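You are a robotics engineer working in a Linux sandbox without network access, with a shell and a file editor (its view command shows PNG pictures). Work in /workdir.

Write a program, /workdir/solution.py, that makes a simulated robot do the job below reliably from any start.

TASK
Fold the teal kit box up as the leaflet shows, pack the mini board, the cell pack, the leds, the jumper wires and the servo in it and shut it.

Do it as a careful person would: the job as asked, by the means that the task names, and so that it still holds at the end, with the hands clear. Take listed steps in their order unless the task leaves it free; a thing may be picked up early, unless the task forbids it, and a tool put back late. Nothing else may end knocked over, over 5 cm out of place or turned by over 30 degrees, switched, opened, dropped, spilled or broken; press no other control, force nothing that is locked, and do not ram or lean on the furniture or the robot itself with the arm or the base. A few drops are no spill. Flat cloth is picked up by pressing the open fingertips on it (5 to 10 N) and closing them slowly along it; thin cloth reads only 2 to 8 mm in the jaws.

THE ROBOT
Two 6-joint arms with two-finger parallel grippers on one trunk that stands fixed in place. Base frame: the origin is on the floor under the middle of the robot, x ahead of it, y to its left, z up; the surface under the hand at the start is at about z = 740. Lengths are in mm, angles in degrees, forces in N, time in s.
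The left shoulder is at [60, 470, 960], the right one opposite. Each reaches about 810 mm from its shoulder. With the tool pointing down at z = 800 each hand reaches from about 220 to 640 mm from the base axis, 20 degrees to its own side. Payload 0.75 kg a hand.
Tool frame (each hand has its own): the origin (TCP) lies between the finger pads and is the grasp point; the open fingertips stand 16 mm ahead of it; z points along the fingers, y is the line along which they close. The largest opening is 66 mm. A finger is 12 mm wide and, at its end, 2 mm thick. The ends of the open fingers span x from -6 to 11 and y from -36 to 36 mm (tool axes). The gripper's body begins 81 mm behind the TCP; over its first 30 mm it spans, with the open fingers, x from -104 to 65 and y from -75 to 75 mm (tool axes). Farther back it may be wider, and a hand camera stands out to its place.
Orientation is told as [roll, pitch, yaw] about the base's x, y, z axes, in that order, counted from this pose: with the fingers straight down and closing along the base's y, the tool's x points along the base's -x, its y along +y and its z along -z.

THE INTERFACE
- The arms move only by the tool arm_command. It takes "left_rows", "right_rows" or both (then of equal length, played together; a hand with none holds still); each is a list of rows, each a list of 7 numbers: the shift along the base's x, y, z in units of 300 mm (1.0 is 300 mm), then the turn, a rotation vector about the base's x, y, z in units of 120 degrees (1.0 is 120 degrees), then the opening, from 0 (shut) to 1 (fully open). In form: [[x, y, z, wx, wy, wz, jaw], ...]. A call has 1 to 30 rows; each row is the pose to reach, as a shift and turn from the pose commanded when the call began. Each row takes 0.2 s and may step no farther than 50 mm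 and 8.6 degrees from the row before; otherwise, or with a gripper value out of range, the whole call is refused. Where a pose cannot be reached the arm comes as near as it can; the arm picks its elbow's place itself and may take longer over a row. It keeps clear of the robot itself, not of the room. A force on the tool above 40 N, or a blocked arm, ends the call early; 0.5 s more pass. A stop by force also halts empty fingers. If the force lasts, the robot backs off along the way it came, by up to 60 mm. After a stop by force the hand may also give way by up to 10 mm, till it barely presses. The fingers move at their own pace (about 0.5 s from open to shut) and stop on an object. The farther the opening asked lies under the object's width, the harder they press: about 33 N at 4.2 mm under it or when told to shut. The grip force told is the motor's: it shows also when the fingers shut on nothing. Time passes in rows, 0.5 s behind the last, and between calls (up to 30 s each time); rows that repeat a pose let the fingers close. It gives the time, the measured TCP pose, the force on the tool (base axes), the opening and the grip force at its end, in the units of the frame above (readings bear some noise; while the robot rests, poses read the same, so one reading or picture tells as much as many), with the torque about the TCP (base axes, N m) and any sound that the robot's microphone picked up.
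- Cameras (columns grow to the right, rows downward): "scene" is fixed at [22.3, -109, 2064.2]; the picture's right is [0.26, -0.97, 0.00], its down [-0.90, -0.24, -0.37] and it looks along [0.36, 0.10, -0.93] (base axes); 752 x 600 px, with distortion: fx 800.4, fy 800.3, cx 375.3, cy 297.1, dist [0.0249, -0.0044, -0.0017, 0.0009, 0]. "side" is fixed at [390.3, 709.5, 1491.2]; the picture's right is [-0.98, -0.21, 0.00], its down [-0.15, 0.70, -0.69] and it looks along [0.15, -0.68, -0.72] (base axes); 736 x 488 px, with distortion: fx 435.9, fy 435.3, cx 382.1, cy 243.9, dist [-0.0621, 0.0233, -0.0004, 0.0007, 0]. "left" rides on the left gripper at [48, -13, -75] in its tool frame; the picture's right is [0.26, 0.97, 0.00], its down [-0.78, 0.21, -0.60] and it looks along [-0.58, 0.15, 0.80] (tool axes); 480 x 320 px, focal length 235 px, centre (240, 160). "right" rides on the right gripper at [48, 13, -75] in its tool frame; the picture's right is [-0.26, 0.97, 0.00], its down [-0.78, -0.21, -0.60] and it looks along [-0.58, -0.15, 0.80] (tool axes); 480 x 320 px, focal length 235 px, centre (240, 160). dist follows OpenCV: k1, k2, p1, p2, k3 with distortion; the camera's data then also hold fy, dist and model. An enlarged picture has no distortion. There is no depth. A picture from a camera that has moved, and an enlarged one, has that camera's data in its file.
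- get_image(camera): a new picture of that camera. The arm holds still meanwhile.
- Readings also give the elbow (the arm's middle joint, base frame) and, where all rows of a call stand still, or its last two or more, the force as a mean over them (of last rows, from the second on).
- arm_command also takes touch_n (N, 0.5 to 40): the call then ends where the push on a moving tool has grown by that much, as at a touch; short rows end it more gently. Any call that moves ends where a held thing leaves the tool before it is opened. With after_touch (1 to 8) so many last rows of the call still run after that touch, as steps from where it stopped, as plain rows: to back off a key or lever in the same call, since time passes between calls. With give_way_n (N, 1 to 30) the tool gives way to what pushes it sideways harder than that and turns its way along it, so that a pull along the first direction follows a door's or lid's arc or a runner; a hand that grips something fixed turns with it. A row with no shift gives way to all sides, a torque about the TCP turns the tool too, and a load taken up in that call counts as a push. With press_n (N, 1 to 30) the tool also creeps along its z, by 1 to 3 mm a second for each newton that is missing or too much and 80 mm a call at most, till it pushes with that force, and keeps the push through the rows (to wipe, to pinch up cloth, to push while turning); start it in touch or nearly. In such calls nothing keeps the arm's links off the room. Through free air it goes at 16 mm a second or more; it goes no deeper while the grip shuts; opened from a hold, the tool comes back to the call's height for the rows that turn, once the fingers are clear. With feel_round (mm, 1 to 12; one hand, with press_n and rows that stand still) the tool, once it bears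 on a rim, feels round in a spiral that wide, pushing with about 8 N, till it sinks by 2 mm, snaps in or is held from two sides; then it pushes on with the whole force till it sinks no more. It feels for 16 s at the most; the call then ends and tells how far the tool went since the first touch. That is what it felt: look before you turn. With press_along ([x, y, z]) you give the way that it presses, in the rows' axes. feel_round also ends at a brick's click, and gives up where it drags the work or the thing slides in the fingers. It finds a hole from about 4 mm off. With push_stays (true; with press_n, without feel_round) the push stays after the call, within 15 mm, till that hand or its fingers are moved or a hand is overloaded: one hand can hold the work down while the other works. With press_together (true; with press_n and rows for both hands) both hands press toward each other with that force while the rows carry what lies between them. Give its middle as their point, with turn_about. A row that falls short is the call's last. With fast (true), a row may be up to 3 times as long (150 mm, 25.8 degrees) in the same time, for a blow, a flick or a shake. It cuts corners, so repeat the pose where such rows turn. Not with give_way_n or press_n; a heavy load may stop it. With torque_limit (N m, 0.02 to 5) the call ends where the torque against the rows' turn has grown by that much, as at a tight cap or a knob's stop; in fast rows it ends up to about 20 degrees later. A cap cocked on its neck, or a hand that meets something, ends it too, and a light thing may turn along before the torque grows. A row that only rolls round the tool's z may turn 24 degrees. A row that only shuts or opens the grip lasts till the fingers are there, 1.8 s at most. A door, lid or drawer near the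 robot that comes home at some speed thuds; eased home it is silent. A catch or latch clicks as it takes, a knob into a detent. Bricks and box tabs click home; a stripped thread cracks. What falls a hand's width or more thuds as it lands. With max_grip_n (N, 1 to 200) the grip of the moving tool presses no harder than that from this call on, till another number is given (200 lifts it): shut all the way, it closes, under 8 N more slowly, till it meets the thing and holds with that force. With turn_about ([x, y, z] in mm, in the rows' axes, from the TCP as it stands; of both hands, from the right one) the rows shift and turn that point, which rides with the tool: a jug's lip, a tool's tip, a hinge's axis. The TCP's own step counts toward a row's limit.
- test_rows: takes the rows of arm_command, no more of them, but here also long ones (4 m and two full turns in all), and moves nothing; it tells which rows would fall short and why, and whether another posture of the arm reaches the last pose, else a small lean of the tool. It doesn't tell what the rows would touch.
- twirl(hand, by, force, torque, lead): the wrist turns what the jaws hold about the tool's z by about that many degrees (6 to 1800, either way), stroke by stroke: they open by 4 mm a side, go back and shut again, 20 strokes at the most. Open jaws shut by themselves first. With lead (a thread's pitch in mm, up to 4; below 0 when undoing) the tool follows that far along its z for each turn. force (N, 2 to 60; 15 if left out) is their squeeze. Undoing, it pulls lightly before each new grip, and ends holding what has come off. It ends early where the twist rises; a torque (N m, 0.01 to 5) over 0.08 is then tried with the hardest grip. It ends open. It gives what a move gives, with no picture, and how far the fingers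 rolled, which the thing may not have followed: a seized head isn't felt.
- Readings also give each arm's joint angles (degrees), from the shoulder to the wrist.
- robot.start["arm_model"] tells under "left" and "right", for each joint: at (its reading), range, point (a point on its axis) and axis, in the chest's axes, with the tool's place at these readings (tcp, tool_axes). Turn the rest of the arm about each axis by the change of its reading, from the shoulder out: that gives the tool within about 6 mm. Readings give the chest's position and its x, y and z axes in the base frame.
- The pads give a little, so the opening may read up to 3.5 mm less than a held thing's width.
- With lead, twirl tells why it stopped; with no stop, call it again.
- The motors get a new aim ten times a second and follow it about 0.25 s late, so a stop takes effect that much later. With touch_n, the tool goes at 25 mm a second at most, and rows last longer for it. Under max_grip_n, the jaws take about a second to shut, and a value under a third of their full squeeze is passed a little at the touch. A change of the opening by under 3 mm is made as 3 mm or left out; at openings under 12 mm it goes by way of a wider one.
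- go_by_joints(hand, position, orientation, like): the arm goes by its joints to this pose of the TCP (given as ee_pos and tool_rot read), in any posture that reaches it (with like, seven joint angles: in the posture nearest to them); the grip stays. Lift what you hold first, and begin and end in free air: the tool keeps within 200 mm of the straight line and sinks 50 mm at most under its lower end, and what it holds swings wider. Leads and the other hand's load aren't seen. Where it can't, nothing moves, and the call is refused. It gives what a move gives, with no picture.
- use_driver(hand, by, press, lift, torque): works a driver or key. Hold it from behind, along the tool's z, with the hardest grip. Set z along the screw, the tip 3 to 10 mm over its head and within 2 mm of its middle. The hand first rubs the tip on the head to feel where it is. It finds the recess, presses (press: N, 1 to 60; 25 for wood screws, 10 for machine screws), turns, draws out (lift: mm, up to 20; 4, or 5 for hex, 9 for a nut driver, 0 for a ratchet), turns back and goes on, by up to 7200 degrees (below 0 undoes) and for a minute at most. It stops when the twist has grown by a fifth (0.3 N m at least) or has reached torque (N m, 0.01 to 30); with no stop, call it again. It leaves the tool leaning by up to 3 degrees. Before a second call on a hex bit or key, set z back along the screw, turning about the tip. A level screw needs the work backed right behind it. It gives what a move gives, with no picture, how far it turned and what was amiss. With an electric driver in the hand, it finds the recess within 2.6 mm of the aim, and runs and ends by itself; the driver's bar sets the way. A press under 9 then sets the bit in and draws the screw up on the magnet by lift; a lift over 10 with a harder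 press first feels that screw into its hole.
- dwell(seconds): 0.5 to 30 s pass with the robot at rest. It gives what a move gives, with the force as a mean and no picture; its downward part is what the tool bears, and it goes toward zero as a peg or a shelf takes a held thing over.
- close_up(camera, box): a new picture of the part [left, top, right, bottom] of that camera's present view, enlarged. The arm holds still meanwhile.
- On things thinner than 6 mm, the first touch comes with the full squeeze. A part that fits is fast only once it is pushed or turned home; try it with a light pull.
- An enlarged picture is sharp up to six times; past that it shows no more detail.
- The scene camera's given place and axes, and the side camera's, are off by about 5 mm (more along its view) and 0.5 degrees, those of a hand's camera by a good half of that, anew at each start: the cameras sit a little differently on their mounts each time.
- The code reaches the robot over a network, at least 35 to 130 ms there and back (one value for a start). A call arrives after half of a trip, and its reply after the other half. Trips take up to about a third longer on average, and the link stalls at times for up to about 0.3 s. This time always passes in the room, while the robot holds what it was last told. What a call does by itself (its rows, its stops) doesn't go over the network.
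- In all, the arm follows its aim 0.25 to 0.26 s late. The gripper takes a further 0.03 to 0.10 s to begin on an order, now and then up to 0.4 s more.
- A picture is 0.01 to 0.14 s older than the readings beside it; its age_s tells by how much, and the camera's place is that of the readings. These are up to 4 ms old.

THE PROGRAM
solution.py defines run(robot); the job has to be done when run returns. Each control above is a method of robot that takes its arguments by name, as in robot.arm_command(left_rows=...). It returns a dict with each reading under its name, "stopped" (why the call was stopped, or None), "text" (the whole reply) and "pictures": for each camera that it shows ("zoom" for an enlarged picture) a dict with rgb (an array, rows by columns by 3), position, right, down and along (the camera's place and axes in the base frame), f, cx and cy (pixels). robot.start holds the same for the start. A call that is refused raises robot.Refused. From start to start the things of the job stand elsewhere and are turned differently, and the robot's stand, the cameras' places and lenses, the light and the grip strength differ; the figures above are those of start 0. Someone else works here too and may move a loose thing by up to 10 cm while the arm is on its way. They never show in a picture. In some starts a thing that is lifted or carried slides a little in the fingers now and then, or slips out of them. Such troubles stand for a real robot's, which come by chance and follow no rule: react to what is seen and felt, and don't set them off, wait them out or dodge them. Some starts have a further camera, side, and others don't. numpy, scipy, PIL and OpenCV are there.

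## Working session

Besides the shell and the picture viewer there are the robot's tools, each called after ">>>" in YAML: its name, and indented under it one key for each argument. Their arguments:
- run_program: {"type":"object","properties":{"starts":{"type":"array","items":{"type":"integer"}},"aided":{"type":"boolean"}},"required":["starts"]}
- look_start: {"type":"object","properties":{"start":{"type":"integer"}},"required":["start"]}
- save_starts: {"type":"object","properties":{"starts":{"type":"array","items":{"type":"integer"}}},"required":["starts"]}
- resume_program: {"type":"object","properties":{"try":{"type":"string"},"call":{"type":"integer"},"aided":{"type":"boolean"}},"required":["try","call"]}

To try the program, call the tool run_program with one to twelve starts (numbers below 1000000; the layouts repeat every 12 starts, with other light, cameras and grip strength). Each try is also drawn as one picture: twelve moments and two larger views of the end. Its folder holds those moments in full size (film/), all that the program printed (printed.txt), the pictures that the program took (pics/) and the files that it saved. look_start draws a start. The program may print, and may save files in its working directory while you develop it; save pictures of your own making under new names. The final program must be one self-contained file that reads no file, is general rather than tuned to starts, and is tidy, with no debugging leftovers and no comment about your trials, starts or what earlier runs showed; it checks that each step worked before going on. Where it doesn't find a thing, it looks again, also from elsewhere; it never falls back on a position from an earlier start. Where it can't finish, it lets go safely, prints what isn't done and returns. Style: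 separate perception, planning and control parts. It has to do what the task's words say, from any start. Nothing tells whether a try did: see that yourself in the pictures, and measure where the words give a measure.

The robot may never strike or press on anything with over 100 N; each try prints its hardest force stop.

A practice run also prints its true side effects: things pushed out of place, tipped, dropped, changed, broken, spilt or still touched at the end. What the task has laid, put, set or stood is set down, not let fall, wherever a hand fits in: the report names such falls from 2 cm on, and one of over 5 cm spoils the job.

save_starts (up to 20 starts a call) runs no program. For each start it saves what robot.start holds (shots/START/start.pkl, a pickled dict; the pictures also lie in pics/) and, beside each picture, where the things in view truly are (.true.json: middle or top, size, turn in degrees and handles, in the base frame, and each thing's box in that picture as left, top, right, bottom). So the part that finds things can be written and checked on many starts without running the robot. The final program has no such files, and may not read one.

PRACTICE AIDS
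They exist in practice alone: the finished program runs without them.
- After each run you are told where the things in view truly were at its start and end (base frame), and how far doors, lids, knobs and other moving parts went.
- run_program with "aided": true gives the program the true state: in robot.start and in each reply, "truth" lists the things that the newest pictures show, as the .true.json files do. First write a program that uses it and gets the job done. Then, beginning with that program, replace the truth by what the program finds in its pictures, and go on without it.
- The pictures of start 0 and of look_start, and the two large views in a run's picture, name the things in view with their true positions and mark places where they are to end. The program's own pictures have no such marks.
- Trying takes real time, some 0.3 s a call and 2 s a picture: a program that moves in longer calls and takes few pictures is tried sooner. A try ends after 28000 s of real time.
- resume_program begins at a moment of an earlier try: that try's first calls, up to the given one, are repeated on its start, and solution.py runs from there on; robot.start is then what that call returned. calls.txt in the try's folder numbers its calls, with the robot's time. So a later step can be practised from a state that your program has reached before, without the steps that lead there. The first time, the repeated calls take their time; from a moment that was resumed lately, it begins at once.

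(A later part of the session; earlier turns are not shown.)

```bash
cd /workdir && sed -n 1750,2223p solution.py
```

```text
                      [(-81, 19, 0, 6)] * 3, [(-81, 17, -3, 6, 2, -3), (-81, 14, -6, 6, 4, -5)]):
            self.work("right", [self.front(*p) for p in pinch])
        return self.rig.right.width < 10.5

    def press_wall_top(self, u, force):
        """Press the wall's top level, with the fingertips' ends across it."""
        over, top = self.box.at(u, -78, 85), self.box.at(u, -78, WALL_TOP)
        self.rig.move(speed=60, hold=2, right=[Aim(over, lean(self.box, -12, 0, 0), 0), Aim(top + 2 * Z),
                                               Aim(top, force=-force * Z)])
        self.rig.move(right=[Aim(force=0), Aim(over)])

    # ---------------------------------------------------------------- the lid

    def crease_tuck(self, attempt):
        self.hold("right", 0, 215, (0, -35, 270), 16, 90)
        box = self.box
        for push in PUSHES[attempt % 2]:
            if self.lift_edge("left", box.at(0, TUCK_V + FLAP_WIDTH, 0), box.dir(0, -1, 0), FLAP_WIDTH,
                              lean(box, 0, 12, 90), push, 50, 0.27):
                break
        path = [(362, 40, 35, 0), (352, 4.5, 35, 0), (337, 4.5, 35, 0, -3)]
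        path += [(TUCK_V + 38 * cos(a) + 3.5 * sin(a), 1.5 + 38 * sin(a) - 2 * cos(a), 35, 0, -4 * sin(a), 4 * cos(a))
                 for a in range(15, 106, 15)]
        self.work("left", [self.profile(*p) for p in path + [(315, 45, 35, 0), (360, 60, 45, 0)]])
        self.rig.back_off("right", 70)
        self.expect({"tuck": 50})

    def fold_back_wall(self):
        """Take the back wall upright by the lid; it then springs part of the way back."""
        def on_lid(a, radius):
            return WALL_V + radius * cos(a) + 2.5 * sin(a), 1.5 + radius * sin(a) - 2.5 * cos(a)

        self.hold("right", 0, 0, (0, -24, 0), 16, 110)
        start = self.profile(355, 50, 55, 66)
        self.rig.travel("left", start.tip, start.R, OPENING, 130)
        path = [(335, 9, 55, 66), (304, 9, 55, 66), *((*on_lid(a, 219), 55, 66, 0, 1) for a in (6, 12, 20, 32)),
                (*on_lid(18, 225), 55, 66), (310, 6.5, 55, 66), (275, 6.5, 55, 66),
                *((*on_lid(a, 192), 55, 66, -1, 1) for a in (10, 20, 30, 42, 55)),
                *((*on_lid(a, 197), 48, 66, -1) for a in (68, 80, 98)), (*on_lid(75, 197), 50, 66),
                *((*on_lid(a, radius), 55, 66) for a, radius in ((55, 195), (35, 200), (30, 290)))]
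        self.work("left", [self.profile(*p) for p in path])
        self.expect({"back wall": 31, "lid": 0})

    def shut_lid(self):
        """Bring the lid over with the left hand, guide the tuck in with the right, and press the lid home."""
        rig = self.rig

        def on_lid(back, lid, radius, gap=2.0):
            """A point (v, z) behind the lid, with the back wall and the lid at these folds."""
            a = back + lid
            return np.array([WALL_V + WALL_WIDTH * cos(back) + radius * cos(a) + gap * sin(a),
                             1.5 + WALL_WIDTH * sin(back) + radius * sin(a) - gap * cos(a)])

        def behind(point, tilt, *force):
            """The shut fingers at a point, leaning no more than keeps the gripper off the table."""
            steepest = np.degrees(np.arccos(max((22 - point[1]) / 116, -1))) - 39
            return self.profile(*point, min(tilt, steepest), 0, *force)

        def straddle(lid, weight):
            """One finger on the lid, the other behind the back wall, so that the box cannot slide away."""
            point = on_lid(90, lid, 55)
            return self.profile(*point, np.degrees(np.arccos((85 - point[0]) / 65)), 65, -1, -weight, -1)

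        def at_tuck(lid, slope, radius, force):
            along, normal = np.array([-sin(slope), cos(slope)]), np.array([-cos(slope), -sin(slope)])
            point = on_lid(90, lid, LID_LENGTH, 0) + radius * along - 2 * normal
            return Aim(self.box.at(0, *point), force=self.box.dir(0, *(force * normal)))

        def tuck_in(push):
            """Bend the tuck under and lower the lid. Gives whether it sank, and did not land on the front wall."""
            rig.move(speed=60, left=straddle(62, 3), right=self.profile(-135, 110, -20, 0))
            overbend = ((-130, 88, -18, 0), (-100, 82, -18, 0, 1), (-80, 74, -20, 0, 3), (-60, 72, -28, 0, 5),
                        (-42, 73, -40, 0, 6), (-42, 73, -40, 0, 6), (-70, 74, -40, 0), (-125, 82, -40, 0),
                        (-125, 120, -40, 0))
            rig.move(speed=70, right=[self.profile(*p) for p in overbend])      # so that it springs back less
            rig.move(speed=60, hold=1, right=[at_tuck(63, slope, 39, share * push)
                                              for slope, share in ((110, 0), (135, 0.15), (155, 0.6), (172, 1))])
            for lid, slope, radius in ((66, 176, 39), (70, 179, 37), (75, 179, 33)):
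                rig.move(speed=40, left=straddle(lid, 3), right=at_tuck(lid, slope, radius, push))
            rig.move(right=[Aim(box.at(0, -100, 85), force=0), Aim(box.at(0, -110, 130))])
            rig.move(speed=40, left=straddle(82, 4))
            return rig.left.tip[2] < rig.left.aim.tip[2] + 4

        self.hold("right", 0, -82, (0, -40, 0), 14, 110, level=WALL_TOP - 4)      # across the crease, not along it
        box = self.box
        back, lid = box["back wall"], box["lid"]
        if lid < 20:
            first = np.maximum(on_lid(back, lid, 125, 30), [0, 25])
            path = [behind(first + [85, 0], 70), behind(first, 70)]
            path += [behind(on_lid(a, lid, 130), np.interp(a, [40, 85], [70, 47]), -1)
                     for a in np.linspace(back, 90, 7)]
            path += [behind(on_lid(90, 5, 100, 3.5), 45, -1), behind(on_lid(90, 15, 70, 3.5), 45, -2),
                     self.profile(*on_lid(90, 35, 55), 42, 30, -3, -1, -1)]
        else:
            path = [behind(np.maximum(on_lid(back, lid, 30, 60), [0, 25]), 45)]
            path += [behind(on_lid(a, min(lid, 45), 30), 45, -3) for a in np.linspace(back, 90, 4)]
        rig.travel("left", path[0].tip, path[0].R, 0, 220)
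        rig.move(speed=90, left=path[1:] + [self.profile(*on_lid(90, 48, 55), 40, 64, -3, -3, -1)])
        self.expect({"back wall": 90, "lid": 48})
        rig.right.adopt()
        rig.move(right=[Aim(force=0), Aim(box.at(0, -105, 88)), Aim(box.at(0, -135, 135)),
                        Aim(R=lean(box, 0, -40, 90))])
        try:
            if not any(tuck_in(push) for push in (5, 6.5, 8)):
                raise Trouble("the tuck does not go into the box")
            rig.move(right=[Aim(box.at(0, -55, 120)), Aim(box.at(0, -55, 85))])
            rig.move(speed=30, hold=1, left=straddle(90, 2), right=[Aim(box.at(0, -60, 63)), Aim(force=-8 * Z)])
        finally:        # a lid that springs open must not catch on the right hand
            rig.back_off("right", 40)
            rig.move(right=Aim(box.at(0, -165, 125)))
            rig.back_off("left", 70)
        self.expect({"back wall": 89, "lid": 92, "tuck": 87})


# ======================================================================== packing

class Packer:
    """The right hand's work with the packets."""

    def __init__(self, rig, eyes):
        self.rig, self.eyes, self.arm = rig, eyes, rig.right

    def heights(self, without, box=None):
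        others = [p for name, p in self.eyes.packets.items() if name != without]
        return height_map(self.eyes.table, box or self.eyes.box, others)

    def level(self, packet):
        """The height of what the packet lies on."""
        return CARD * Plan.read(Plan.covered([self.eyes.box.hulls()["floor"]]), packet.origin)

    def stow(self, name, attempt):
        """Put a packet into the box; one that is out of easy reach is brought nearer first."""
        heights, packet = self.heights(name), self.eyes.packets[name]
        places = slots(self.eyes.box, packet, heights)
        handy = any(-grasp.R[2, 2] > cos(10) for grasp in grasps(self.arm, packet, heights, self.level(packet)))
        if not self.transfer(name, places if handy or attempt > 1 else places[:12], heights):
            self.put_aside(name, Plan.distance(Plan.covered(self.eyes.box.hulls().values())) < 45)

    def put_aside(self, name, zone):
        """Take a packet to a free place on the table, outside a zone."""
        heights, packet = self.heights(name), self.eyes.packets[name]
        spots = free_spots(self.arm, packet, self.eyes.table, heights, zone)
        if self.transfer(name, spots, heights):
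            return
        with self.arm.stretching():
            if not self.transfer(name, spots, heights, END_GRIPS):
                self.slide(self.eyes.packets[name], heights)

    def hover(self, tip, R):
        height = max(tip[2] - TABLE, 55) if np.linalg.norm((tip - self.arm.tip)[:2]) < 60 else 110
        self.rig.travel("right", tip, R, OPENING, height, self.arm.model.joints(tip, R)[0])

    def sight(self, packet):
        """The packet as it lies now."""
        seen = self.eyes.packet_near(packet)
        if not seen:
            self.eyes.packed.pop(packet.name, None)
            raise Trouble(f"the {packet.name} is no longer where it was")
        return seen.put(Frame(*seen.origin[:2], packet.yaw + wrap(seen.yaw - packet.yaw, 180)))

    def transfer(self, name, goals, heights, grips=SQUARE_GRIPS):
        """Pick a packet up and set it down at one of the goals; False if there is no way to do so."""
        eyes, packet = self.eyes, self.eyes.packets[name]
        for _ in range(4):
            plan = plan_transfer(self.arm, packet, self.level(packet), goals, heights, grips)
            if not plan:
                return False
            take, put, goal, above = plan
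            self.hover(above, take.R)
            seen = self.sight(packet)
            take.tip, take.R = seen.at(packet.local(take.tip)), seen.R @ packet.R.T @ take.R
            if (seen.is_near(packet, 10, 8) and (seen.size == packet.size).all()
                    and self.arm.follow([self.arm.aim, Aim(take.tip, take.R)], self.arm.wanted) is not None):
                break
            packet = seen
        else:
            raise Trouble(f"the {name} does not stay in one place")
        eyes.packed.pop(name, None)
        self.carry(name, take, put, heights, self.level(goal) > 0)
        if self.level(goal):
            eyes.packed[name] = [(packet.put(goal), eyes.box)]
            self.hover(viewing_place(self.arm, put.tip, put.R, 75), put.R)
            eyes.packet_near(packet.put(goal))
        return True

    def holds(self, grasp):
        return grasp.width - 6 < self.arm.width < grasp.width + 4

    def check_hold(self, name, grasp):
        if not self.holds(grasp):
            raise Trouble(f"the {name} is not in the fingers")

    def carry(self, name, take, put, heights, into_box):
        """Grip, carry and set down. In trouble, a packet that is still held goes back to where it was."""
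        rig = self.rig
        rig.move(speed=80, right=Aim(take.tip - 30 * take.R[:, 2], take.R, take.jaw))
        rig.move(speed=40, right=Aim(take.tip))
        rig.move(right=Aim(take.tip + np.clip(take.tip - self.arm.tip, -3, 3)))
        rig.move(hold=3, right=Aim(jaw=0))
        try:
            self.check_hold(name, take)
            rig.move(speed=110, right=carrying_path(take, put, heights))
            self.check_hold(name, take)
            if into_box:
                self.eyes.see_unmoved(5, 3)
        except Trouble:
            if self.holds(take):
                rig.move(speed=80, right=carrying_path(self.arm.aim, take, heights))
                self.set_down(name, take)
            raise
        self.set_down(name, put)

    def set_down(self, name, grasp):
        rig = self.rig
        self.check_hold(name, grasp)
        rig.move(speed=70, hold=1, right=Aim(grasp.tip + 12 * Z))
        self.check_hold(name, grasp)
        aside = np.clip(grasp.tip - self.arm.tip, -3, 3) * [0.6, 0.6, 0]
        rig.move(speed=30, hold=1, right=Aim(grasp.tip + aside))
        rig.move(hold=2, right=Aim(jaw=grasp.jaw))
        rig.move(speed=80, right=Aim(grasp.tip - 62 * grasp.R[:, 2]))

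    def search(self):
        """Look over the table with the hand's camera for packets that the scene camera does not show."""
        for x, y in ((380, -140), (520, -100), (560, -260), (480, -400), (340, -380), (420, -260)):
            if len(self.eyes.packets) == len(PACKETS):
                break
            R = tool_axes([0.45, 0.3, -1], [-0.55, 0.83, 0])
            with contextlib.suppress(Trouble):      # a picture from short of the pose serves as well
                self.rig.travel("right", self.arm.nearest(np.array([x, y, TABLE + 170]), R), R, OPENING, 170)
            self.eyes.packets = find_packets(self.rig.hand_view("right")[0]) | self.eyes.packets

    def slide(self, packet, heights):
        """Move a packet that cannot be gripped where it lies, with a fingertip on its top."""
        top, step, R, above = plan_slide(self.arm, packet, self.level(packet), self.eyes.table, heights)
        self.hover(above, R)
        seen = self.sight(packet)
        if not seen.is_near(packet, 10, 181):
            raise Trouble(f"the {packet.name} lies elsewhere than it seemed")
        self.eyes.packed.pop(packet.name, None)
        top = top + seen.origin - packet.origin
        self.rig.move(hold=3, right=Aim(jaw=0))
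        self.rig.move(right=Aim(top - 25 * R[:, 2]))
        self.rig.move(speed=30, right=[Aim(top + 5 * Z), Aim(top), Aim(force=-4 * Z)])
        self.rig.move(speed=30, right=Aim(top + step, force=unit(step) * 2 - 4 * Z))
        self.rig.back_off("right", 50)


# ======================================================================== the job

# Hand poses over the blank for calibrating an arm: u, v, height, the fingers' slant along u and v, their roll.
CALIBRATION_POSES = [(-40, 90, 130, 0, 0.2, -60), (-60, 60, 110, 0.3, 0.6, -80), (40, 60, 120, 0.5, 0.3, -50),
                     (60, 20, 110, 0.1, 0.9, -20), (-20, 40, 140, -0.3, 0.8, 0), (-80, 0, 120, -0.2, 0.3, 20),
                     (0, 20, 130, 0.4, 0.5, 50), (60, 40, 110, 0.6, 0.6, 80), (-60, -20, 110, 0.2, 1, 30),
                     (0, 0, 100, 0, 0.6, -30)]
MOST_TRIES = 6
EARS = {f"{SIDE[s]} {END[f]} ear": (s, f) for f in (1, -1) for s in SIDE}
WALL_DOUBTS = [{f"{side} wall": angles(72, 96)} for side in SIDE.values()]
FRONT_DOUBTS = [{"front wall": angles(0, 90, 15), "wall top": (50, 90), "inner wall": (0, 30, 60, 90)},
                {"front wall": angles(0, 93, 3)}]
TUCK_DOUBT = {"tuck": angles(0, 90)}
BACK_DOUBTS = [{"back wall": angles(0, 60, 3), "tuck": angles(36, 66, 3)}, {"lid": angles(-3, 60)}]
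LID_DOUBTS = [{"back wall": angles(0, 90, 6), "lid": (0, 15, 30, 45, 60, 75, 91)},
              {"back wall": angles(0, 91)}, {"lid": angles(-3, 93)}, TUCK_DOUBT]


class Step:
    """A piece of work: what it is called, how it is done, and the folds that it may change."""

    def __init__(self, name, action, doubts=()):
        self.name, self.action, self.doubts = name, action, doubts


class Job:
    """Decides from what is seen which step comes next, and repeats those that did not work."""

    def __init__(self, robot):
        self.rig = Rig(robot)
        self.eyes = Eyes(self.rig)
        self.folder, self.packer = Folder(self.rig, self.eyes), Packer(self.rig, self.eyes)
        self.tries, self.passed = collections.Counter(), set()
        self.table, self.stations = None, {}
        self.to_do = [("folding the tray", self.next_for_tray), ("folding the lid", self.next_for_lid),
                      ("packing", self.next_for_packing), ("shutting the lid", self.next_for_shutting)]

    @property
    def box(self):
        return self.eyes.box

    def prepare(self):
        """Find the things, and learn from pictures of the blank where the hands truly are."""
        self.rig.park(*HANDS)
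        self.eyes.find_blank()
        for hand in HANDS:
            if not any(self.calibrate(hand) for _ in range(3)):
                raise Trouble(f"the {hand} hand's camera does not find the blank")
        self.eyes.survey()
        offset = np.mean([arm.model.errors[6:8] for arm in self.rig.arms.values()], 0)
        self.table = self.eyes.table
        self.stations = plan_stations(self.table, self.box, offset)

    def calibrate(self, hand):
        arm, box, side, shots = self.rig.arms[hand], self.box, 1 if hand == "left" else -1, []
        for u, v, z, slant_u, slant_v, roll in CALIBRATION_POSES:
            R = tool_axes([slant_u, -side * slant_v, -1], about_z(side * (roll - 55)) @ Y)
            tips = (box.at(u, v * side, z) + np.array([-0.5, 0.7 * side, 0]) * back for back in range(0, 200, 15))
            tip = next((p for p in tips if can_work_at(arm, p, R, 15)), None)
            if tip is not None:
                with contextlib.suppress(Trouble):      # a picture from short of the pose serves as well
                    self.rig.move(speed=200, spin=40, **{hand: Aim(tip, R, OPENING)})
                shots.append((*self.rig.hand_view(hand), box))
        self.rig.park(hand)
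        if not self.eyes.look().is_near(box, 1.5, 0.5):
            return False
        agreeing, miss = calibrate_arm(arm.model, shots)
        if agreeing < 300 or miss > 0.8:
            arm.model.errors[:] = 0
            return False
        arm.adopt()
        try:
            touch = self.folder.touch(hand)
        except Trouble:
            touch = None
        self.rig.park(hand)
        if touch:
            calibrate_arm(arm.model, shots, [touch])
            arm.adopt()
        self.eyes.look()
        return bool(touch)

    def work(self):
        while self.to_do:
            step = self.to_do[0][1]()
            if step:
                self.take(step)
            else:
                self.to_do.pop(0)

    def take(self, step):
        if self.tries[step.name] >= MOST_TRIES:
            raise Trouble(f"could not {step.name}")
        try:
            step.action()
        except Trouble as trouble:
            print(f"{step.name}: {trouble}")
            self.let_go()
        self.tries[step.name] += 1
        self.clear_view()
        self.eyes.look(*step.doubts)

    def clear_view(self):
        """Park both hands; one that finds the other in its way gets a second turn."""
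        for hand in HANDS * 2:
            with contextlib.suppress(Trouble):
                self.rig.park(hand)

    def let_go(self):
        """Loosen any grip and draw back the hands that are at work, the one that holds the box down last."""
        for arm in sorted(self.rig.arms.values(), key=lambda arm: -arm.tip[2]):
            with contextlib.suppress(Trouble):
                arm.adopt()
                if 3 < arm.width < OPENING - 3:
                    self.rig.move(hold=2, **{arm.name: Aim(jaw=min(OPENING, arm.width + 16), force=0)})
                if arm.tip[2] < TABLE + 200:
                    self.rig.back_off(arm.name, 70)

    def at_station(self, station, step):
        """The step, or first what brings the box to the station for it and makes room there."""
        goal, eyes, moving = self.stations[station], self.eyes, f"move the box for the {station}"
        slack = 0.5 if self.tries[step.name] >= 2 and self.tries[moving] < 4 else 1
        there = self.box.is_near(goal, 14 * slack, 3.5 * slack)
        there = there and (has_foothold(self.table, self.box, station) or self.tries[moving] > 2)
        eyes.survey()
        if not there:
            self.packer.search()
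        path = [self.box] if there else plan_drag(eyes.table, self.box, goal)
        zone = work_zone(self.box, path, self.stations, station)
        for name, packet in sorted(eyes.packets.items(), key=lambda item: item[1].origin[0]):
            in_the_way = Plan.read(zone, packet.footprint(-8 if there else 0)).any()
            if in_the_way and not is_stowed(self.box, packet, -10) and self.tries[f"put the {name} aside"] < 5:
                return Step(f"put the {name} aside", lambda: self.packer.put_aside(name, zone))
        move = self.folder.tow if self.front_stands() else self.folder.drag
        return step if there else Step(moving, lambda: move(path))

    def stands(self, panel, least):
        """Whether a panel is folded far enough. One that has passed before may since have been pushed back a little."""
        if self.box[panel] < (min(least, 68) if panel in self.passed else least):
            return False
        self.passed.add(panel)
        return True

    def front_stands(self):
        """Whether the front wall is upright, which it stays only while the inner wall is hooked over the ears."""
        return self.box["front wall"] > 80

    def next_for_tray(self):
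        box, folder, tries = self.box, self.folder, self.tries
        if self.front_stands():
            folder.expect({"wall top": 90, "inner wall": 90})
            n = tries["seat the tabs"]
            step = Step("seat the tabs", lambda: folder.fold_front(n + 1), FRONT_DOUBTS + WALL_DOUBTS)
            return None if self.rig.clicks >= 2 else self.at_station("front", step)
        for s, side in SIDE.items():
            wall = f"{side} wall"
            ears = [ear for ear in EARS if ear.startswith(side)]
            n = tries[f"fold the {wall}"]
            if not self.stands(wall, 85.5 - n):
                doubts = [{wall: angles(0, 99)}, *({ear: angles(-60, 15, 3)} for ear in ears)]
                return self.at_station(wall, Step(f"fold the {wall}", lambda: folder.fold_wall(s, n), doubts))
        for ear, (s, f) in EARS.items():
            if box[ear] < 78 and (f > 0 or box["front wall"] < 20):
                doubts = WALL_DOUBTS + [{ear: angles(-60, 111)}]
                return self.at_station("front", Step(f"fold the {ear}", lambda: folder.fold_ear(s, f), doubts))
        n = tries["square the walls"]
        leaning = [s for s, side in SIDE.items() if box[f"{side} wall"] < 86 - n]
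        if leaning:
            step = Step("square the walls", lambda: folder.square_walls(leaning, n), WALL_DOUBTS)
            return self.at_station("front", step)
        if box["front wall"] < 20 and not self.stands("wall top", 35):
            n = tries["crease the wall's top"]
            return self.at_station("front", Step("crease the wall's top", lambda: folder.crease_wall_top(n),
                                                 [{"wall top": angles(0, 75), "inner wall": (0,)}]))
        n = tries["fold the front wall"]
        step = Step("fold the front wall", lambda: folder.fold_front(n), FRONT_DOUBTS + WALL_DOUBTS)
        return self.at_station("front", step)

    def next_for_lid(self):
        box, folder, tries = self.box, self.folder, self.tries
        if box["back wall"] > 15:
            return None
        for s, side in SIDE.items():
            wing = f"{side} wing"
            n = tries[f"fold the {wing}"]
            if not self.stands(wing, 89.3 - 0.8 * n):      # one that leans outward lands on the side wall
                step = Step(f"fold the {wing}", lambda: folder.fold_wing(s, n), [{wing: angles(0, 105)}])
                return self.at_station(wing if wing in LID_STATIONS else "lid", step)
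        if box["tuck"] < 38:
            n = tries["crease the tuck"]
            return self.at_station("lid", Step("crease the tuck", lambda: folder.crease_tuck(n), [TUCK_DOUBT]))
        return self.at_station("lid", Step("fold the back wall", folder.fold_back_wall, BACK_DOUBTS))

    def next_for_packing(self):
        eyes, shoulder = self.eyes, self.rig.right.model.chain.shoulder
        eyes.survey()
        self.packer.search()
        effort = {name: np.linalg.norm(packet.origin - shoulder) + 100 * self.tries[f"pack the {name}"]
                  for name, packet in eyes.packets.items() if not is_stowed(self.box, packet)}
        if effort:
            name = min(effort, key=effort.get)
            n = self.tries[f"pack the {name}"]
            step = Step(f"pack the {name}", lambda: self.packer.stow(name, n))
            return step if self.box.is_near(self.stations["lid"], 25, 10) else self.at_station("lid", step)
        for name in PACKETS:
            if name not in eyes.packets:
                return Step(f"find the {name}", lambda: None)
        return None

    def next_for_shutting(self):
        if self.box["back wall"] > 82 and self.box["lid"] > 82:
            return None
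        step = Step("shut the lid", self.folder.shut_lid, LID_DOUBTS)
        return step if self.box.is_near(self.stations["lid"], 25, 10) else self.at_station("lid", step)


def run(robot):
    job = Job(robot)
    try:
        job.prepare()
        job.work()
        print("The kit box is folded, packed and shut.")
    except Exception as trouble:
        job.let_go()
        job.clear_view()
        print(f"Stopped: {trouble}. Not done: {', '.join(name for name, _ in job.to_do)}.")
```

>>> run_program:
  starts: [1012,1013,1014,1015,1016,1017,1018,1019,1020,1021,1022,1023]

```text
start 1012: the program ran to its end; ended at 1009 s after 658 calls; force stops 0; side effects: none; picture: runs/092_start1012/film.png
truly, at the start (base frame, mm): teal kit box middle [438.0, 108.0, 741.0], turned 13.0 degrees; mini board middle [393.0, -211.0, 748.0], turned -26.0 degrees; teal kit box inside top [437.0, 110.0, 743.0], turned 13.0 degrees; cell pack middle [513.0, -192.0, 748.0], turned -170.0 degrees; leds middle [639.0, -224.0, 748.0], turned 82.0 degrees; jumper wires middle [629.0, -72.0, 748.0], turned -138.0 degrees; servo middle [306.0, -224.0, 749.0], turned -157.0 degrees; teal kit box left side middle [320.0, 81.0, 741.0], turned to 0.0 degrees (shut 90.0, open 0.0); teal kit box left back ear middle [296.0, 185.0, 741.0], turned to 0.0 degrees (shut 90.0, open 0.0); teal kit box left front ear middle [346.0, -24.0, 741.0], turned to -0.0 degrees (shut 90.0, open 0.0); teal kit box back wall middle [412.0, 216.0, 741.0], turned to -0.0 degrees (shut 90.0, open 0.0); teal kit box front wall middle [463.0, 1.0, 741.0], turned to -0.0 degrees (shut 90.0, open 0.0); teal kit box wall top middle [471.0, -31.0, 741.0], turned to -0.0 degrees (shut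 90.0, open 0.0); teal kit box left lid wing middle [281.0, 297.0, 741.0], turned to 0.0 degrees (shut 90.0, open 0.0); teal kit box inner wall middle [478.0, -62.0, 741.0], turned to -0.0 degrees (shut 90.0, open 0.0); teal kit box lid middle [388.0, 319.0, 741.0], turned to 0.0 degrees (shut 90.0, open 0.0)
truly, at the end (base frame, mm): teal kit box middle [408.0, -131.0, 741.0], turned -1.0 degrees; mini board middle [369.0, -97.0, 751.0], turned -89.0 degrees; teal kit box inside top [408.0, -130.0, 743.0], turned -1.0 degrees; cell pack middle [454.0, -167.0, 751.0], turned -91.0 degrees; leds middle [408.0, -169.0, 751.0], turned 89.0 degrees; jumper wires middle [420.0, -99.0, 751.0], turned 89.0 degrees; servo middle [361.0, -171.0, 752.0], turned 90.0 degrees; purple keycap middle [345.0, 542.0, 746.0], turned -92.0 degrees; green keycap middle [345.0, 592.0, 746.0], turned -88.0 degrees; orange keycap middle [345.0, 492.0, 746.0], turned -87.0 degrees; blue keycap middle [397.0, 542.0, 746.0], turned -94.0 degrees; white keycap middle [397.0, 592.0, 746.0], turned -96.0 degrees; red keycap middle [397.0, 492.0, 746.0], turned -90.0 degrees; yellow keycap middle [449.0, 542.0, 746.0], turned -83.0 degrees; pink keycap middle [449.0, 592.0, 746.0], turned -89.0 degrees; keypad case middle [445.0, 712.0, 757.0], turned -90.0 degrees
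truly, parts that move: teal kit box left side turns from 90 (shut) to 0 (open) degrees: 0 at the start, 0 to 161.9 on the way, 89.6 at the end; teal kit box left back ear turns from 90 (shut) to 0 (open) degrees: 0 at the start, -78.8 to 169.4 on the way, 89.5 at the end; teal kit box left front ear turns from 90 (shut) to 0 (open) degrees: -0 at the start, -78.7 to 166.2 on the way, 89.6 at the end; teal kit box back wall turns from 90 (shut) to 0 (open) degrees: -0 at the start, -0.1 to 90.4 on the way, 87.9 at the end; teal kit box front wall turns from 90 (shut) to 0 (open) degrees: -0 at the start, -0 to 90.5 on the way, 89.5 at the end; teal kit box wall top turns from 90 (shut) to 0 (open) degrees: -0 at the start, -0.1 to 98.4 on the way, 88.8 at the end; teal kit box left lid wing turns from 90 (shut) to 0 (open) degrees: 0 at the start, 0 to 172 on the way, 93.6 at the end; teal kit box inner wall turns from 90 (shut) to 0 (open) degrees: -0 at the start, -1.1 to 109.6 on the way, 90.5 at the end
The kit box is folded, packed and shut.

start 1013: the program ran to its end; ended at 956 s after 628 calls; force stops 0; side effects: none; picture: runs/092_start1013/film.png
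truly, at the start (base frame, mm): teal kit box middle [485.0, 54.0, 741.0], turned -9.0 degrees; mini board middle [351.0, -267.0, 748.0], turned 45.0 degrees; teal kit box inside top [485.0, 56.0, 743.0], turned -9.0 degrees; cell pack middle [464.0, -201.0, 748.0], turned 157.0 degrees; leds middle [620.0, -282.0, 748.0], turned 96.0 degrees; jumper wires middle [468.0, -364.0, 748.0], turned 36.0 degrees; servo middle [512.0, -284.0, 749.0], turned -125.0 degrees; teal kit box left side middle [365.0, 72.0, 741.0], turned to 0.0 degrees (shut 90.0, open 0.0); teal kit box left front ear middle [349.0, -34.0, 741.0], turned to -0.0 degrees (shut 90.0, open 0.0); teal kit box inner wall middle [458.0, -119.0, 741.0], turned to -0.0 degrees (shut 90.0, open 0.0); teal kit box wall top middle [463.0, -87.0, 741.0], turned to -0.0 degrees (shut 90.0, open 0.0); teal kit box left back ear middle [382.0, 179.0, 741.0], turned to 0.0 degrees (shut 90.0, open 0.0); teal kit box front wall middle [468.0, -55.0, 741.0], turned to -0.0 degrees (shut 90.0, open 0.0); teal kit box back wall middle [501.0, 164.0, 741.0], turned to -0.0 degrees (shut 90.0, open 0.0); teal kit box right front ear middle [587.0, -70.0, 741.0], turned to -0.0 degrees (shut 90.0, open 0.0); teal kit box left lid wing middle [409.0, 288.0, 741.0], turned to 0.0 degrees (shut 90.0, open 0.0)
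truly, at the end (base frame, mm): teal kit box middle [401.0, -132.0, 741.0], turned -1.0 degrees; mini board middle [362.0, -97.0, 751.0], turned -90.0 degrees; teal kit box inside top [401.0, -131.0, 743.0], turned -1.0 degrees; cell pack middle [446.0, -162.0, 751.0], turned 91.0 degrees; leds middle [400.0, -166.0, 751.0], turned 90.0 degrees; jumper wires middle [412.0, -101.0, 751.0], turned 89.0 degrees; servo middle [353.0, -169.0, 752.0], turned -93.0 degrees; green keycap middle [345.0, 492.0, 746.0], turned -88.0 degrees; white keycap middle [397.0, 492.0, 746.0], turned -96.0 degrees; purple keycap middle [345.0, 442.0, 746.0], turned -92.0 degrees; keypad case middle [445.0, 612.0, 757.0], turned -90.0 degrees; blue keycap middle [397.0, 442.0, 746.0], turned -94.0 degrees; pink keycap middle [449.0, 492.0, 746.0], turned -89.0 degrees; orange keycap middle [345.0, 392.0, 746.0], turned -87.0 degrees; yellow keycap middle [449.0, 442.0, 746.0], turned -83.0 degrees; red keycap middle [397.0, 392.0, 746.0], turned -90.0 degrees
truly, parts that move: teal kit box left side turns from 90 (shut) to 0 (open) degrees: 0 at the start, 0 to 161.8 on the way, 89.7 at the end; teal kit box left front ear turns from 90 (shut) to 0 (open) degrees: -0 at the start, -78.9 to 170.3 on the way, 89.6 at the end; teal kit box inner wall turns from 90 (shut) to 0 (open) degrees: -0 at the start, -1 to 109.7 on the way, 89.7 at the end; teal kit box wall top turns from 90 (shut) to 0 (open) degrees: -0 at the start, -0.1 to 98.1 on the way, 89.6 at the end; teal kit box left back ear turns from 90 (shut) to 0 (open) degrees: 0 at the start, -78.8 to 168.1 on the way, 89.5 at the end; teal kit box front wall turns from 90 (shut) to 0 (open) degrees: -0 at the start, -0.1 to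 90.5 on the way, 89.5 at the end; teal kit box back wall turns from 90 (shut) to 0 (open) degrees: -0 at the start, -0.1 to 90.4 on the way, 87.9 at the end; teal kit box right front ear turns from 90 (shut) to 0 (open) degrees: -0 at the start, -78.9 to 168.6 on the way, 89.6 at the end
The kit box is folded, packed and shut.

start 1014: the program ran to its end; ended at 881 s after 570 calls; force stops 0; side effects: none; picture: runs/092_start1014/film.png
truly, at the start (base frame, mm): teal kit box middle [460.0, 51.0, 741.0], turned -7.0 degrees; mini board middle [296.0, -380.0, 748.0], turned -113.0 degrees; teal kit box inside top [460.0, 53.0, 743.0], turned -7.0 degrees; cell pack middle [621.0, -249.0, 748.0], turned -58.0 degrees; leds middle [452.0, -369.0, 748.0], turned 60.0 degrees; jumper wires middle [614.0, -359.0, 748.0], turned -109.0 degrees; servo middle [320.0, -274.0, 749.0], turned 125.0 degrees; teal kit box left front ear middle [328.0, -42.0, 741.0], turned to -0.0 degrees (shut 90.0, open 0.0); teal kit box left side middle [340.0, 65.0, 741.0], turned to 0.0 degrees (shut 90.0, open 0.0); teal kit box left back ear middle [353.0, 172.0, 741.0], turned to 0.0 degrees (shut 90.0, open 0.0); teal kit box front wall middle [447.0, -59.0, 741.0], turned to -0.0 degrees (shut 90.0, open 0.0); teal kit box wall top middle [443.0, -91.0, 741.0], turned to -0.0 degrees (shut 90.0, open 0.0); teal kit box inner wall middle [440.0, -123.0, 741.0], turned to -0.0 degrees (shut 90.0, open 0.0); teal kit box back wall middle [473.0, 161.0, 741.0], turned to -0.0 degrees (shut 90.0, open 0.0); teal kit box left lid wing middle [377.0, 282.0, 741.0], turned to 0.0 degrees (shut 90.0, open 0.0); teal kit box right front ear middle [567.0,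 -70.0, 741.0], turned to -0.0 degrees (shut 90.0, open 0.0)
truly, at the end (base frame, mm): teal kit box middle [409.0, -127.0, 741.0], turned 1.0 degrees; mini board middle [372.0, -97.0, 751.0], turned -90.0 degrees; teal kit box inside top [409.0, -126.0, 743.0], turned 1.0 degrees; cell pack middle [462.0, -145.0, 751.0], turned -89.0 degrees; leds middle [413.0, -163.0, 751.0], turned 91.0 degrees; jumper wires middle [423.0, -93.0, 751.0], turned -90.0 degrees; servo middle [367.0, -164.0, 752.0], turned 90.0 degrees; green keycap middle [345.0, 492.0, 746.0], turned -88.0 degrees; white keycap middle [397.0, 492.0, 746.0], turned -96.0 degrees; purple keycap middle [345.0, 442.0, 746.0], turned -92.0 degrees; keypad case middle [445.0, 612.0, 757.0], turned -90.0 degrees; blue keycap middle [397.0, 442.0, 746.0], turned -94.0 degrees; pink keycap middle [449.0, 492.0, 746.0], turned -89.0 degrees; orange keycap middle [345.0, 392.0, 746.0], turned -87.0 degrees; yellow keycap middle [449.0, 442.0, 746.0], turned -83.0 degrees; red keycap middle [397.0, 392.0, 746.0], turned -90.0 degrees
truly, parts that move: teal kit box left front ear turns from 90 (shut) to 0 (open) degrees: -0 at the start, -78.6 to 165.8 on the way, 89.6 at the end; teal kit box left side turns from 90 (shut) to 0 (open) degrees: 0 at the start, 0 to 161.7 on the way, 89.6 at the end; teal kit box left back ear turns from 90 (shut) to 0 (open) degrees: 0 at the start, -78.8 to 165.2 on the way, 89.5 at the end; teal kit box front wall turns from 90 (shut) to 0 (open) degrees: -0 at the start, -0 to 90.4 on the way, 89.5 at the end; teal kit box wall top turns from 90 (shut) to 0 (open) degrees: -0 at the start, -0.2 to 98.5 on the way, 89.9 at the end; teal kit box inner wall turns from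 90 (shut) to 0 (open) degrees: -0 at the start, -0 to 111.1 on the way, 89.4 at the end; teal kit box back wall turns from 90 (shut) to 0 (open) degrees: -0 at the start, -0.2 to 90.4 on the way, 88.4 at the end; teal kit box left lid wing turns from 90 (shut) to 0 (open) degrees: 0 at the start, 0 to 172 on the way, 90.8 at the end
The kit box is folded, packed and shut.

start 1015: the program ran to its end; ended at 923 s after 603 calls; force stops 0; side effects: none; picture: runs/092_start1015/film.png
truly, at the start (base frame, mm): teal kit box middle [408.0, 71.0, 741.0], turned -17.0 degrees; mini board middle [266.0, -293.0, 748.0], turned -140.0 degrees; teal kit box inside top [409.0, 73.0, 743.0], turned -17.0 degrees; cell pack middle [355.0, -231.0, 748.0], turned -18.0 degrees; leds middle [535.0, -279.0, 748.0], turned 28.0 degrees; jumper wires middle [507.0, -176.0, 748.0], turned 33.0 degrees; servo middle [459.0, -353.0, 749.0], turned 84.0 degrees; teal kit box left front ear middle [262.0, 2.0, 741.0], turned to -0.0 degrees (shut 90.0, open 0.0); teal kit box front wall middle [376.0, -35.0, 741.0], turned to -0.0 degrees (shut 90.0, open 0.0); teal kit box wall top middle [367.0, -66.0, 741.0], turned to -0.0 degrees (shut 90.0, open 0.0); teal kit box left side middle [293.0, 106.0, 741.0], turned to 0.0 degrees (shut 90.0, open 0.0); teal kit box inner wall middle [358.0, -97.0, 741.0], turned to -0.0 degrees (shut 90.0, open 0.0); teal kit box right front ear middle [493.0, -67.0, 741.0], turned to -0.0 degrees (shut 90.0, open 0.0); teal kit box left back ear middle [324.0, 209.0, 741.0], turned to 0.0 degrees (shut 90.0, open 0.0); teal kit box back wall middle [440.0, 177.0, 741.0], turned to -0.0 degrees (shut 90.0, open 0.0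); teal kit box right side middle [524.0, 36.0, 741.0], turned to -0.0 degrees (shut 90.0, open 0.0)
truly, at the end (base frame, mm): teal kit box middle [395.0, -128.0, 741.0], turned 1.0 degrees; mini board middle [357.0, -101.0, 751.0], turned -90.0 degrees; teal kit box inside top [395.0, -126.0, 743.0], turned 1.0 degrees; cell pack middle [444.0, -158.0, 751.0], turned -88.0 degrees; leds middle [399.0, -163.0, 751.0], turned 91.0 degrees; jumper wires middle [406.0, -95.0, 751.0], turned 91.0 degrees; servo middle [353.0, -165.0, 752.0], turned 91.0 degrees; green keycap middle [295.0, 542.0, 746.0], turned -88.0 degrees; white keycap middle [347.0, 542.0, 746.0], turned -96.0 degrees; purple keycap middle [295.0, 492.0, 746.0], turned -92.0 degrees; blue keycap middle [347.0, 492.0, 746.0], turned -94.0 degrees; pink keycap middle [399.0, 542.0, 746.0], turned -89.0 degrees; orange keycap middle [295.0, 442.0, 746.0], turned -87.0 degrees; yellow keycap middle [399.0, 492.0, 746.0], turned -83.0 degrees; keypad case middle [395.0, 662.0, 757.0], turned -90.0 degrees; red keycap middle [347.0, 442.0, 746.0], turned -90.0 degrees
truly, parts that move: teal kit box left front ear turns from 90 (shut) to 0 (open) degrees: -0 at the start, -78.6 to 164.9 on the way, 89.6 at the end; teal kit box front wall turns from 90 (shut) to 0 (open) degrees: -0 at the start, -0 to 90.4 on the way, 89.5 at the end; teal kit box wall top turns from 90 (shut) to 0 (open) degrees: -0 at the start, -0.1 to 97.5 on the way, 89 at the end; teal kit box left side turns from 90 (shut) to 0 (open) degrees: 0 at the start, 0 to 161.5 on the way, 89.6 at the end; teal kit box inner wall turns from 90 (shut) to 0 (open) degrees: -0 at the start, -1.2 to 110 on the way, 90.3 at the end;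 teal kit box right front ear turns from 90 (shut) to 0 (open) degrees: -0 at the start, -78.8 to 166.7 on the way, 89.6 at the end; teal kit box left back ear turns from 90 (shut) to 0 (open) degrees: 0 at the start, -78.6 to 166.2 on the way, 91.3 at the end; teal kit box back wall turns from 90 (shut) to 0 (open) degrees: -0 at the start, -0.1 to 90.4 on the way, 89.1 at the end
The kit box is folded, packed and shut.

start 1016: the program ran to its end; ended at 948 s after 614 calls; force stops 0; side effects: none; picture: runs/092_start1016/film.png
truly, at the start (base frame, mm): teal kit box middle [399.0, 109.0, 741.0], turned -5.0 degrees; mini board middle [374.0, -278.0, 748.0], turned 172.0 degrees; teal kit box inside top [399.0, 111.0, 743.0], turned -5.0 degrees; cell pack middle [507.0, -140.0, 748.0], turned 19.0 degrees; leds middle [584.0, -275.0, 748.0], turned -5.0 degrees; jumper wires middle [325.0, -191.0, 748.0], turned -91.0 degrees; servo middle [650.0, -153.0, 749.0], turned -31.0 degrees; teal kit box back wall middle [408.0, 219.0, 741.0], turned to -0.0 degrees (shut 90.0, open 0.0); teal kit box left side middle [278.0, 119.0, 741.0], turned to 0.0 degrees (shut 90.0, open 0.0); teal kit box right side middle [519.0, 99.0, 741.0], turned to -0.0 degrees (shut 90.0, open 0.0); teal kit box front wall middle [389.0, -1.0, 741.0], turned to -0.0 degrees (shut 90.0, open 0.0); teal kit box left back ear middle [288.0, 226.0, 741.0], turned to 0.0 degrees (shut 90.0, open 0.0); teal kit box right back ear middle [528.0, 206.0, 741.0], turned to 0.0 degrees (shut 90.0, open 0.0); teal kit box wall top middle [386.0, -34.0, 741.0], turned to -0.0 degrees (shut 90.0, open 0.0); teal kit box left front ear middle [269.0, 12.0, 741.0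], turned to -0.0 degrees (shut 90.0, open 0.0); teal kit box right front ear middle [510.0, -8.0, 741.0], turned to -0.0 degrees (shut 90.0, open 0.0)
truly, at the end (base frame, mm): teal kit box middle [406.0, -130.0, 741.0], turned 1.0 degrees; mini board middle [368.0, -99.0, 751.0], turned 91.0 degrees; teal kit box inside top [406.0, -128.0, 743.0], turned 1.0 degrees; cell pack middle [453.0, -161.0, 751.0], turned -89.0 degrees; leds middle [412.0, -164.0, 751.0], turned -88.0 degrees; jumper wires middle [420.0, -92.0, 751.0], turned -90.0 degrees; servo middle [364.0, -167.0, 752.0], turned -90.0 degrees; purple keycap middle [345.0, 542.0, 746.0], turned -92.0 degrees; green keycap middle [345.0, 592.0, 746.0], turned -88.0 degrees; orange keycap middle [345.0, 492.0, 746.0], turned -87.0 degrees; blue keycap middle [397.0, 542.0, 746.0], turned -94.0 degrees; white keycap middle [397.0, 592.0, 746.0], turned -96.0 degrees; red keycap middle [397.0, 492.0, 746.0], turned -90.0 degrees; yellow keycap middle [449.0, 542.0, 746.0], turned -83.0 degrees; pink keycap middle [449.0, 592.0, 746.0], turned -89.0 degrees; keypad case middle [445.0, 712.0, 757.0], turned -90.0 degrees
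truly, parts that move: teal kit box back wall turns from 90 (shut) to 0 (open) degrees: -0 at the start, -0.1 to 90.4 on the way, 87.9 at the end; teal kit box left side turns from 90 (shut) to 0 (open) degrees: 0 at the start, 0 to 161.5 on the way, 89.6 at the end; teal kit box right side turns from 90 (shut) to 0 (open) degrees: -0 at the start, -0 to 161.9 on the way, 89.7 at the end; teal kit box front wall turns from 90 (shut) to 0 (open) degrees: -0 at the start, -0 to 90.4 on the way, 89.5 at the end; teal kit box left back ear turns from 90 (shut) to 0 (open) degrees: 0 at the start, -78.8 to 165.2 on the way, 89.5 at the end; teal kit box right back ear turns from 90 (shut) to 0 (open) degrees: 0 at the start, -78.1 to 164.2 on the way, 89.5 at the end; teal kit box wall top turns from 90 (shut) to 0 (open) degrees: -0 at the start, -0.1 to 98 on the way, 88.9 at the end; teal kit box left front ear turns from 90 (shut) to 0 (open) degrees: -0 at the start, -78.3 to 165.8 on the way, 89.6 at the end
The kit box is folded, packed and shut.

start 1017: the program ran to its end; ended at 945 s after 624 calls; force stops 0; side effects: none; picture: runs/092_start1017/film.png
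truly, at the start (base frame, mm): teal kit box middle [397.0, 6.0, 741.0], turned 20.0 degrees; mini board middle [438.0, -372.0, 748.0], turned -51.0 degrees; teal kit box inside top [396.0, 8.0, 743.0], turned 20.0 degrees; cell pack middle [437.0, -277.0, 748.0], turned -85.0 degrees; leds middle [303.0, -343.0, 748.0], turned 69.0 degrees; jumper wires middle [544.0, -239.0, 748.0], turned -45.0 degrees; servo middle [314.0, -211.0, 749.0], turned -50.0 degrees; teal kit box left side middle [283.0, -35.0, 741.0], turned to 0.0 degrees (shut 90.0, open 0.0); teal kit box back wall middle [359.0, 110.0, 741.0], turned to -0.0 degrees (shut 90.0, open 0.0); teal kit box left back ear middle [247.0, 66.0, 741.0], turned to 0.0 degrees (shut 90.0, open 0.0); teal kit box front wall middle [434.0, -98.0, 741.0], turned to -0.0 degrees (shut 90.0, open 0.0); teal kit box left front ear middle [320.0, -136.0, 741.0], turned to -0.0 degrees (shut 90.0, open 0.0); teal kit box wall top middle [445.0, -129.0, 741.0], turned to -0.0 degrees (shut 90.0, open 0.0); teal kit box right side middle [510.0, 47.0, 741.0], turned to -0.0 degrees (shut 90.0, open 0.0); teal kit box right back ear middle [473.0, 148.0, 741.0], turned to 0.0 degrees (shut 90.0, open 0.0); teal kit box inner wall middle [456.0, -159.0, 741.0], turned to -0.0 degrees (shut 90.0, open 0.0)
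truly, at the end (base frame, mm): teal kit box middle [406.0, -126.0, 741.0], turned 0.0 degrees; mini board middle [367.0, -94.0, 751.0], turned -90.0 degrees; teal kit box inside top [406.0, -124.0, 743.0], turned 0.0 degrees; cell pack middle [451.0, -156.0, 751.0], turned -90.0 degrees; leds middle [406.0, -163.0, 751.0], turned 90.0 degrees; jumper wires middle [416.0, -95.0, 751.0], turned -90.0 degrees; servo middle [361.0, -168.0, 752.0], turned 91.0 degrees; green keycap middle [345.0, 492.0, 746.0], turned -88.0 degrees; white keycap middle [397.0, 493.0, 746.0], turned -96.0 degrees; purple keycap middle [345.0, 442.0, 746.0], turned -92.0 degrees; keypad case middle [445.0, 613.0, 757.0], turned -90.0 degrees; blue keycap middle [397.0, 443.0, 746.0], turned -94.0 degrees; pink keycap middle [449.0, 492.0, 746.0], turned -89.0 degrees; orange keycap middle [345.0, 393.0, 746.0], turned -87.0 degrees; yellow keycap middle [449.0, 443.0, 746.0], turned -83.0 degrees; red keycap middle [397.0, 393.0, 746.0], turned -90.0 degrees
truly, parts that move: teal kit box left side turns from 90 (shut) to 0 (open) degrees: 0 at the start, 0 to 161.7 on the way, 89.6 at the end; teal kit box back wall turns from 90 (shut) to 0 (open) degrees: -0 at the start, -0.1 to 90.4 on the way, 87.9 at the end; teal kit box left back ear turns from 90 (shut) to 0 (open) degrees: 0 at the start, -78.8 to 166.1 on the way, 89.5 at the end; teal kit box front wall turns from 90 (shut) to 0 (open) degrees: -0 at the start, -0.1 to 90.4 on the way, 89.5 at the end; teal kit box left front ear turns from 90 (shut) to 0 (open) degrees: -0 at the start, -77.3 to 164.8 on the way, 89.6 at the end; teal kit box wall top turns from 90 (shut) to 0 (open) degrees: -0 at the start, -0.1 to 97.8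 on the way, 88.9 at the end; teal kit box right side turns from 90 (shut) to 0 (open) degrees: -0 at the start, -0 to 161.7 on the way, 89.8 at the end; teal kit box right back ear turns from 90 (shut) to 0 (open) degrees: 0 at the start, -78.8 to 166.3 on the way, 89.5 at the end
pack the cell pack: the cell pack is not in the fingers
The kit box is folded, packed and shut.

start 1018: the program ran to its end; ended at 946 s after 614 calls; force stops 0; side effects: none; picture: runs/092_start1018/film.png
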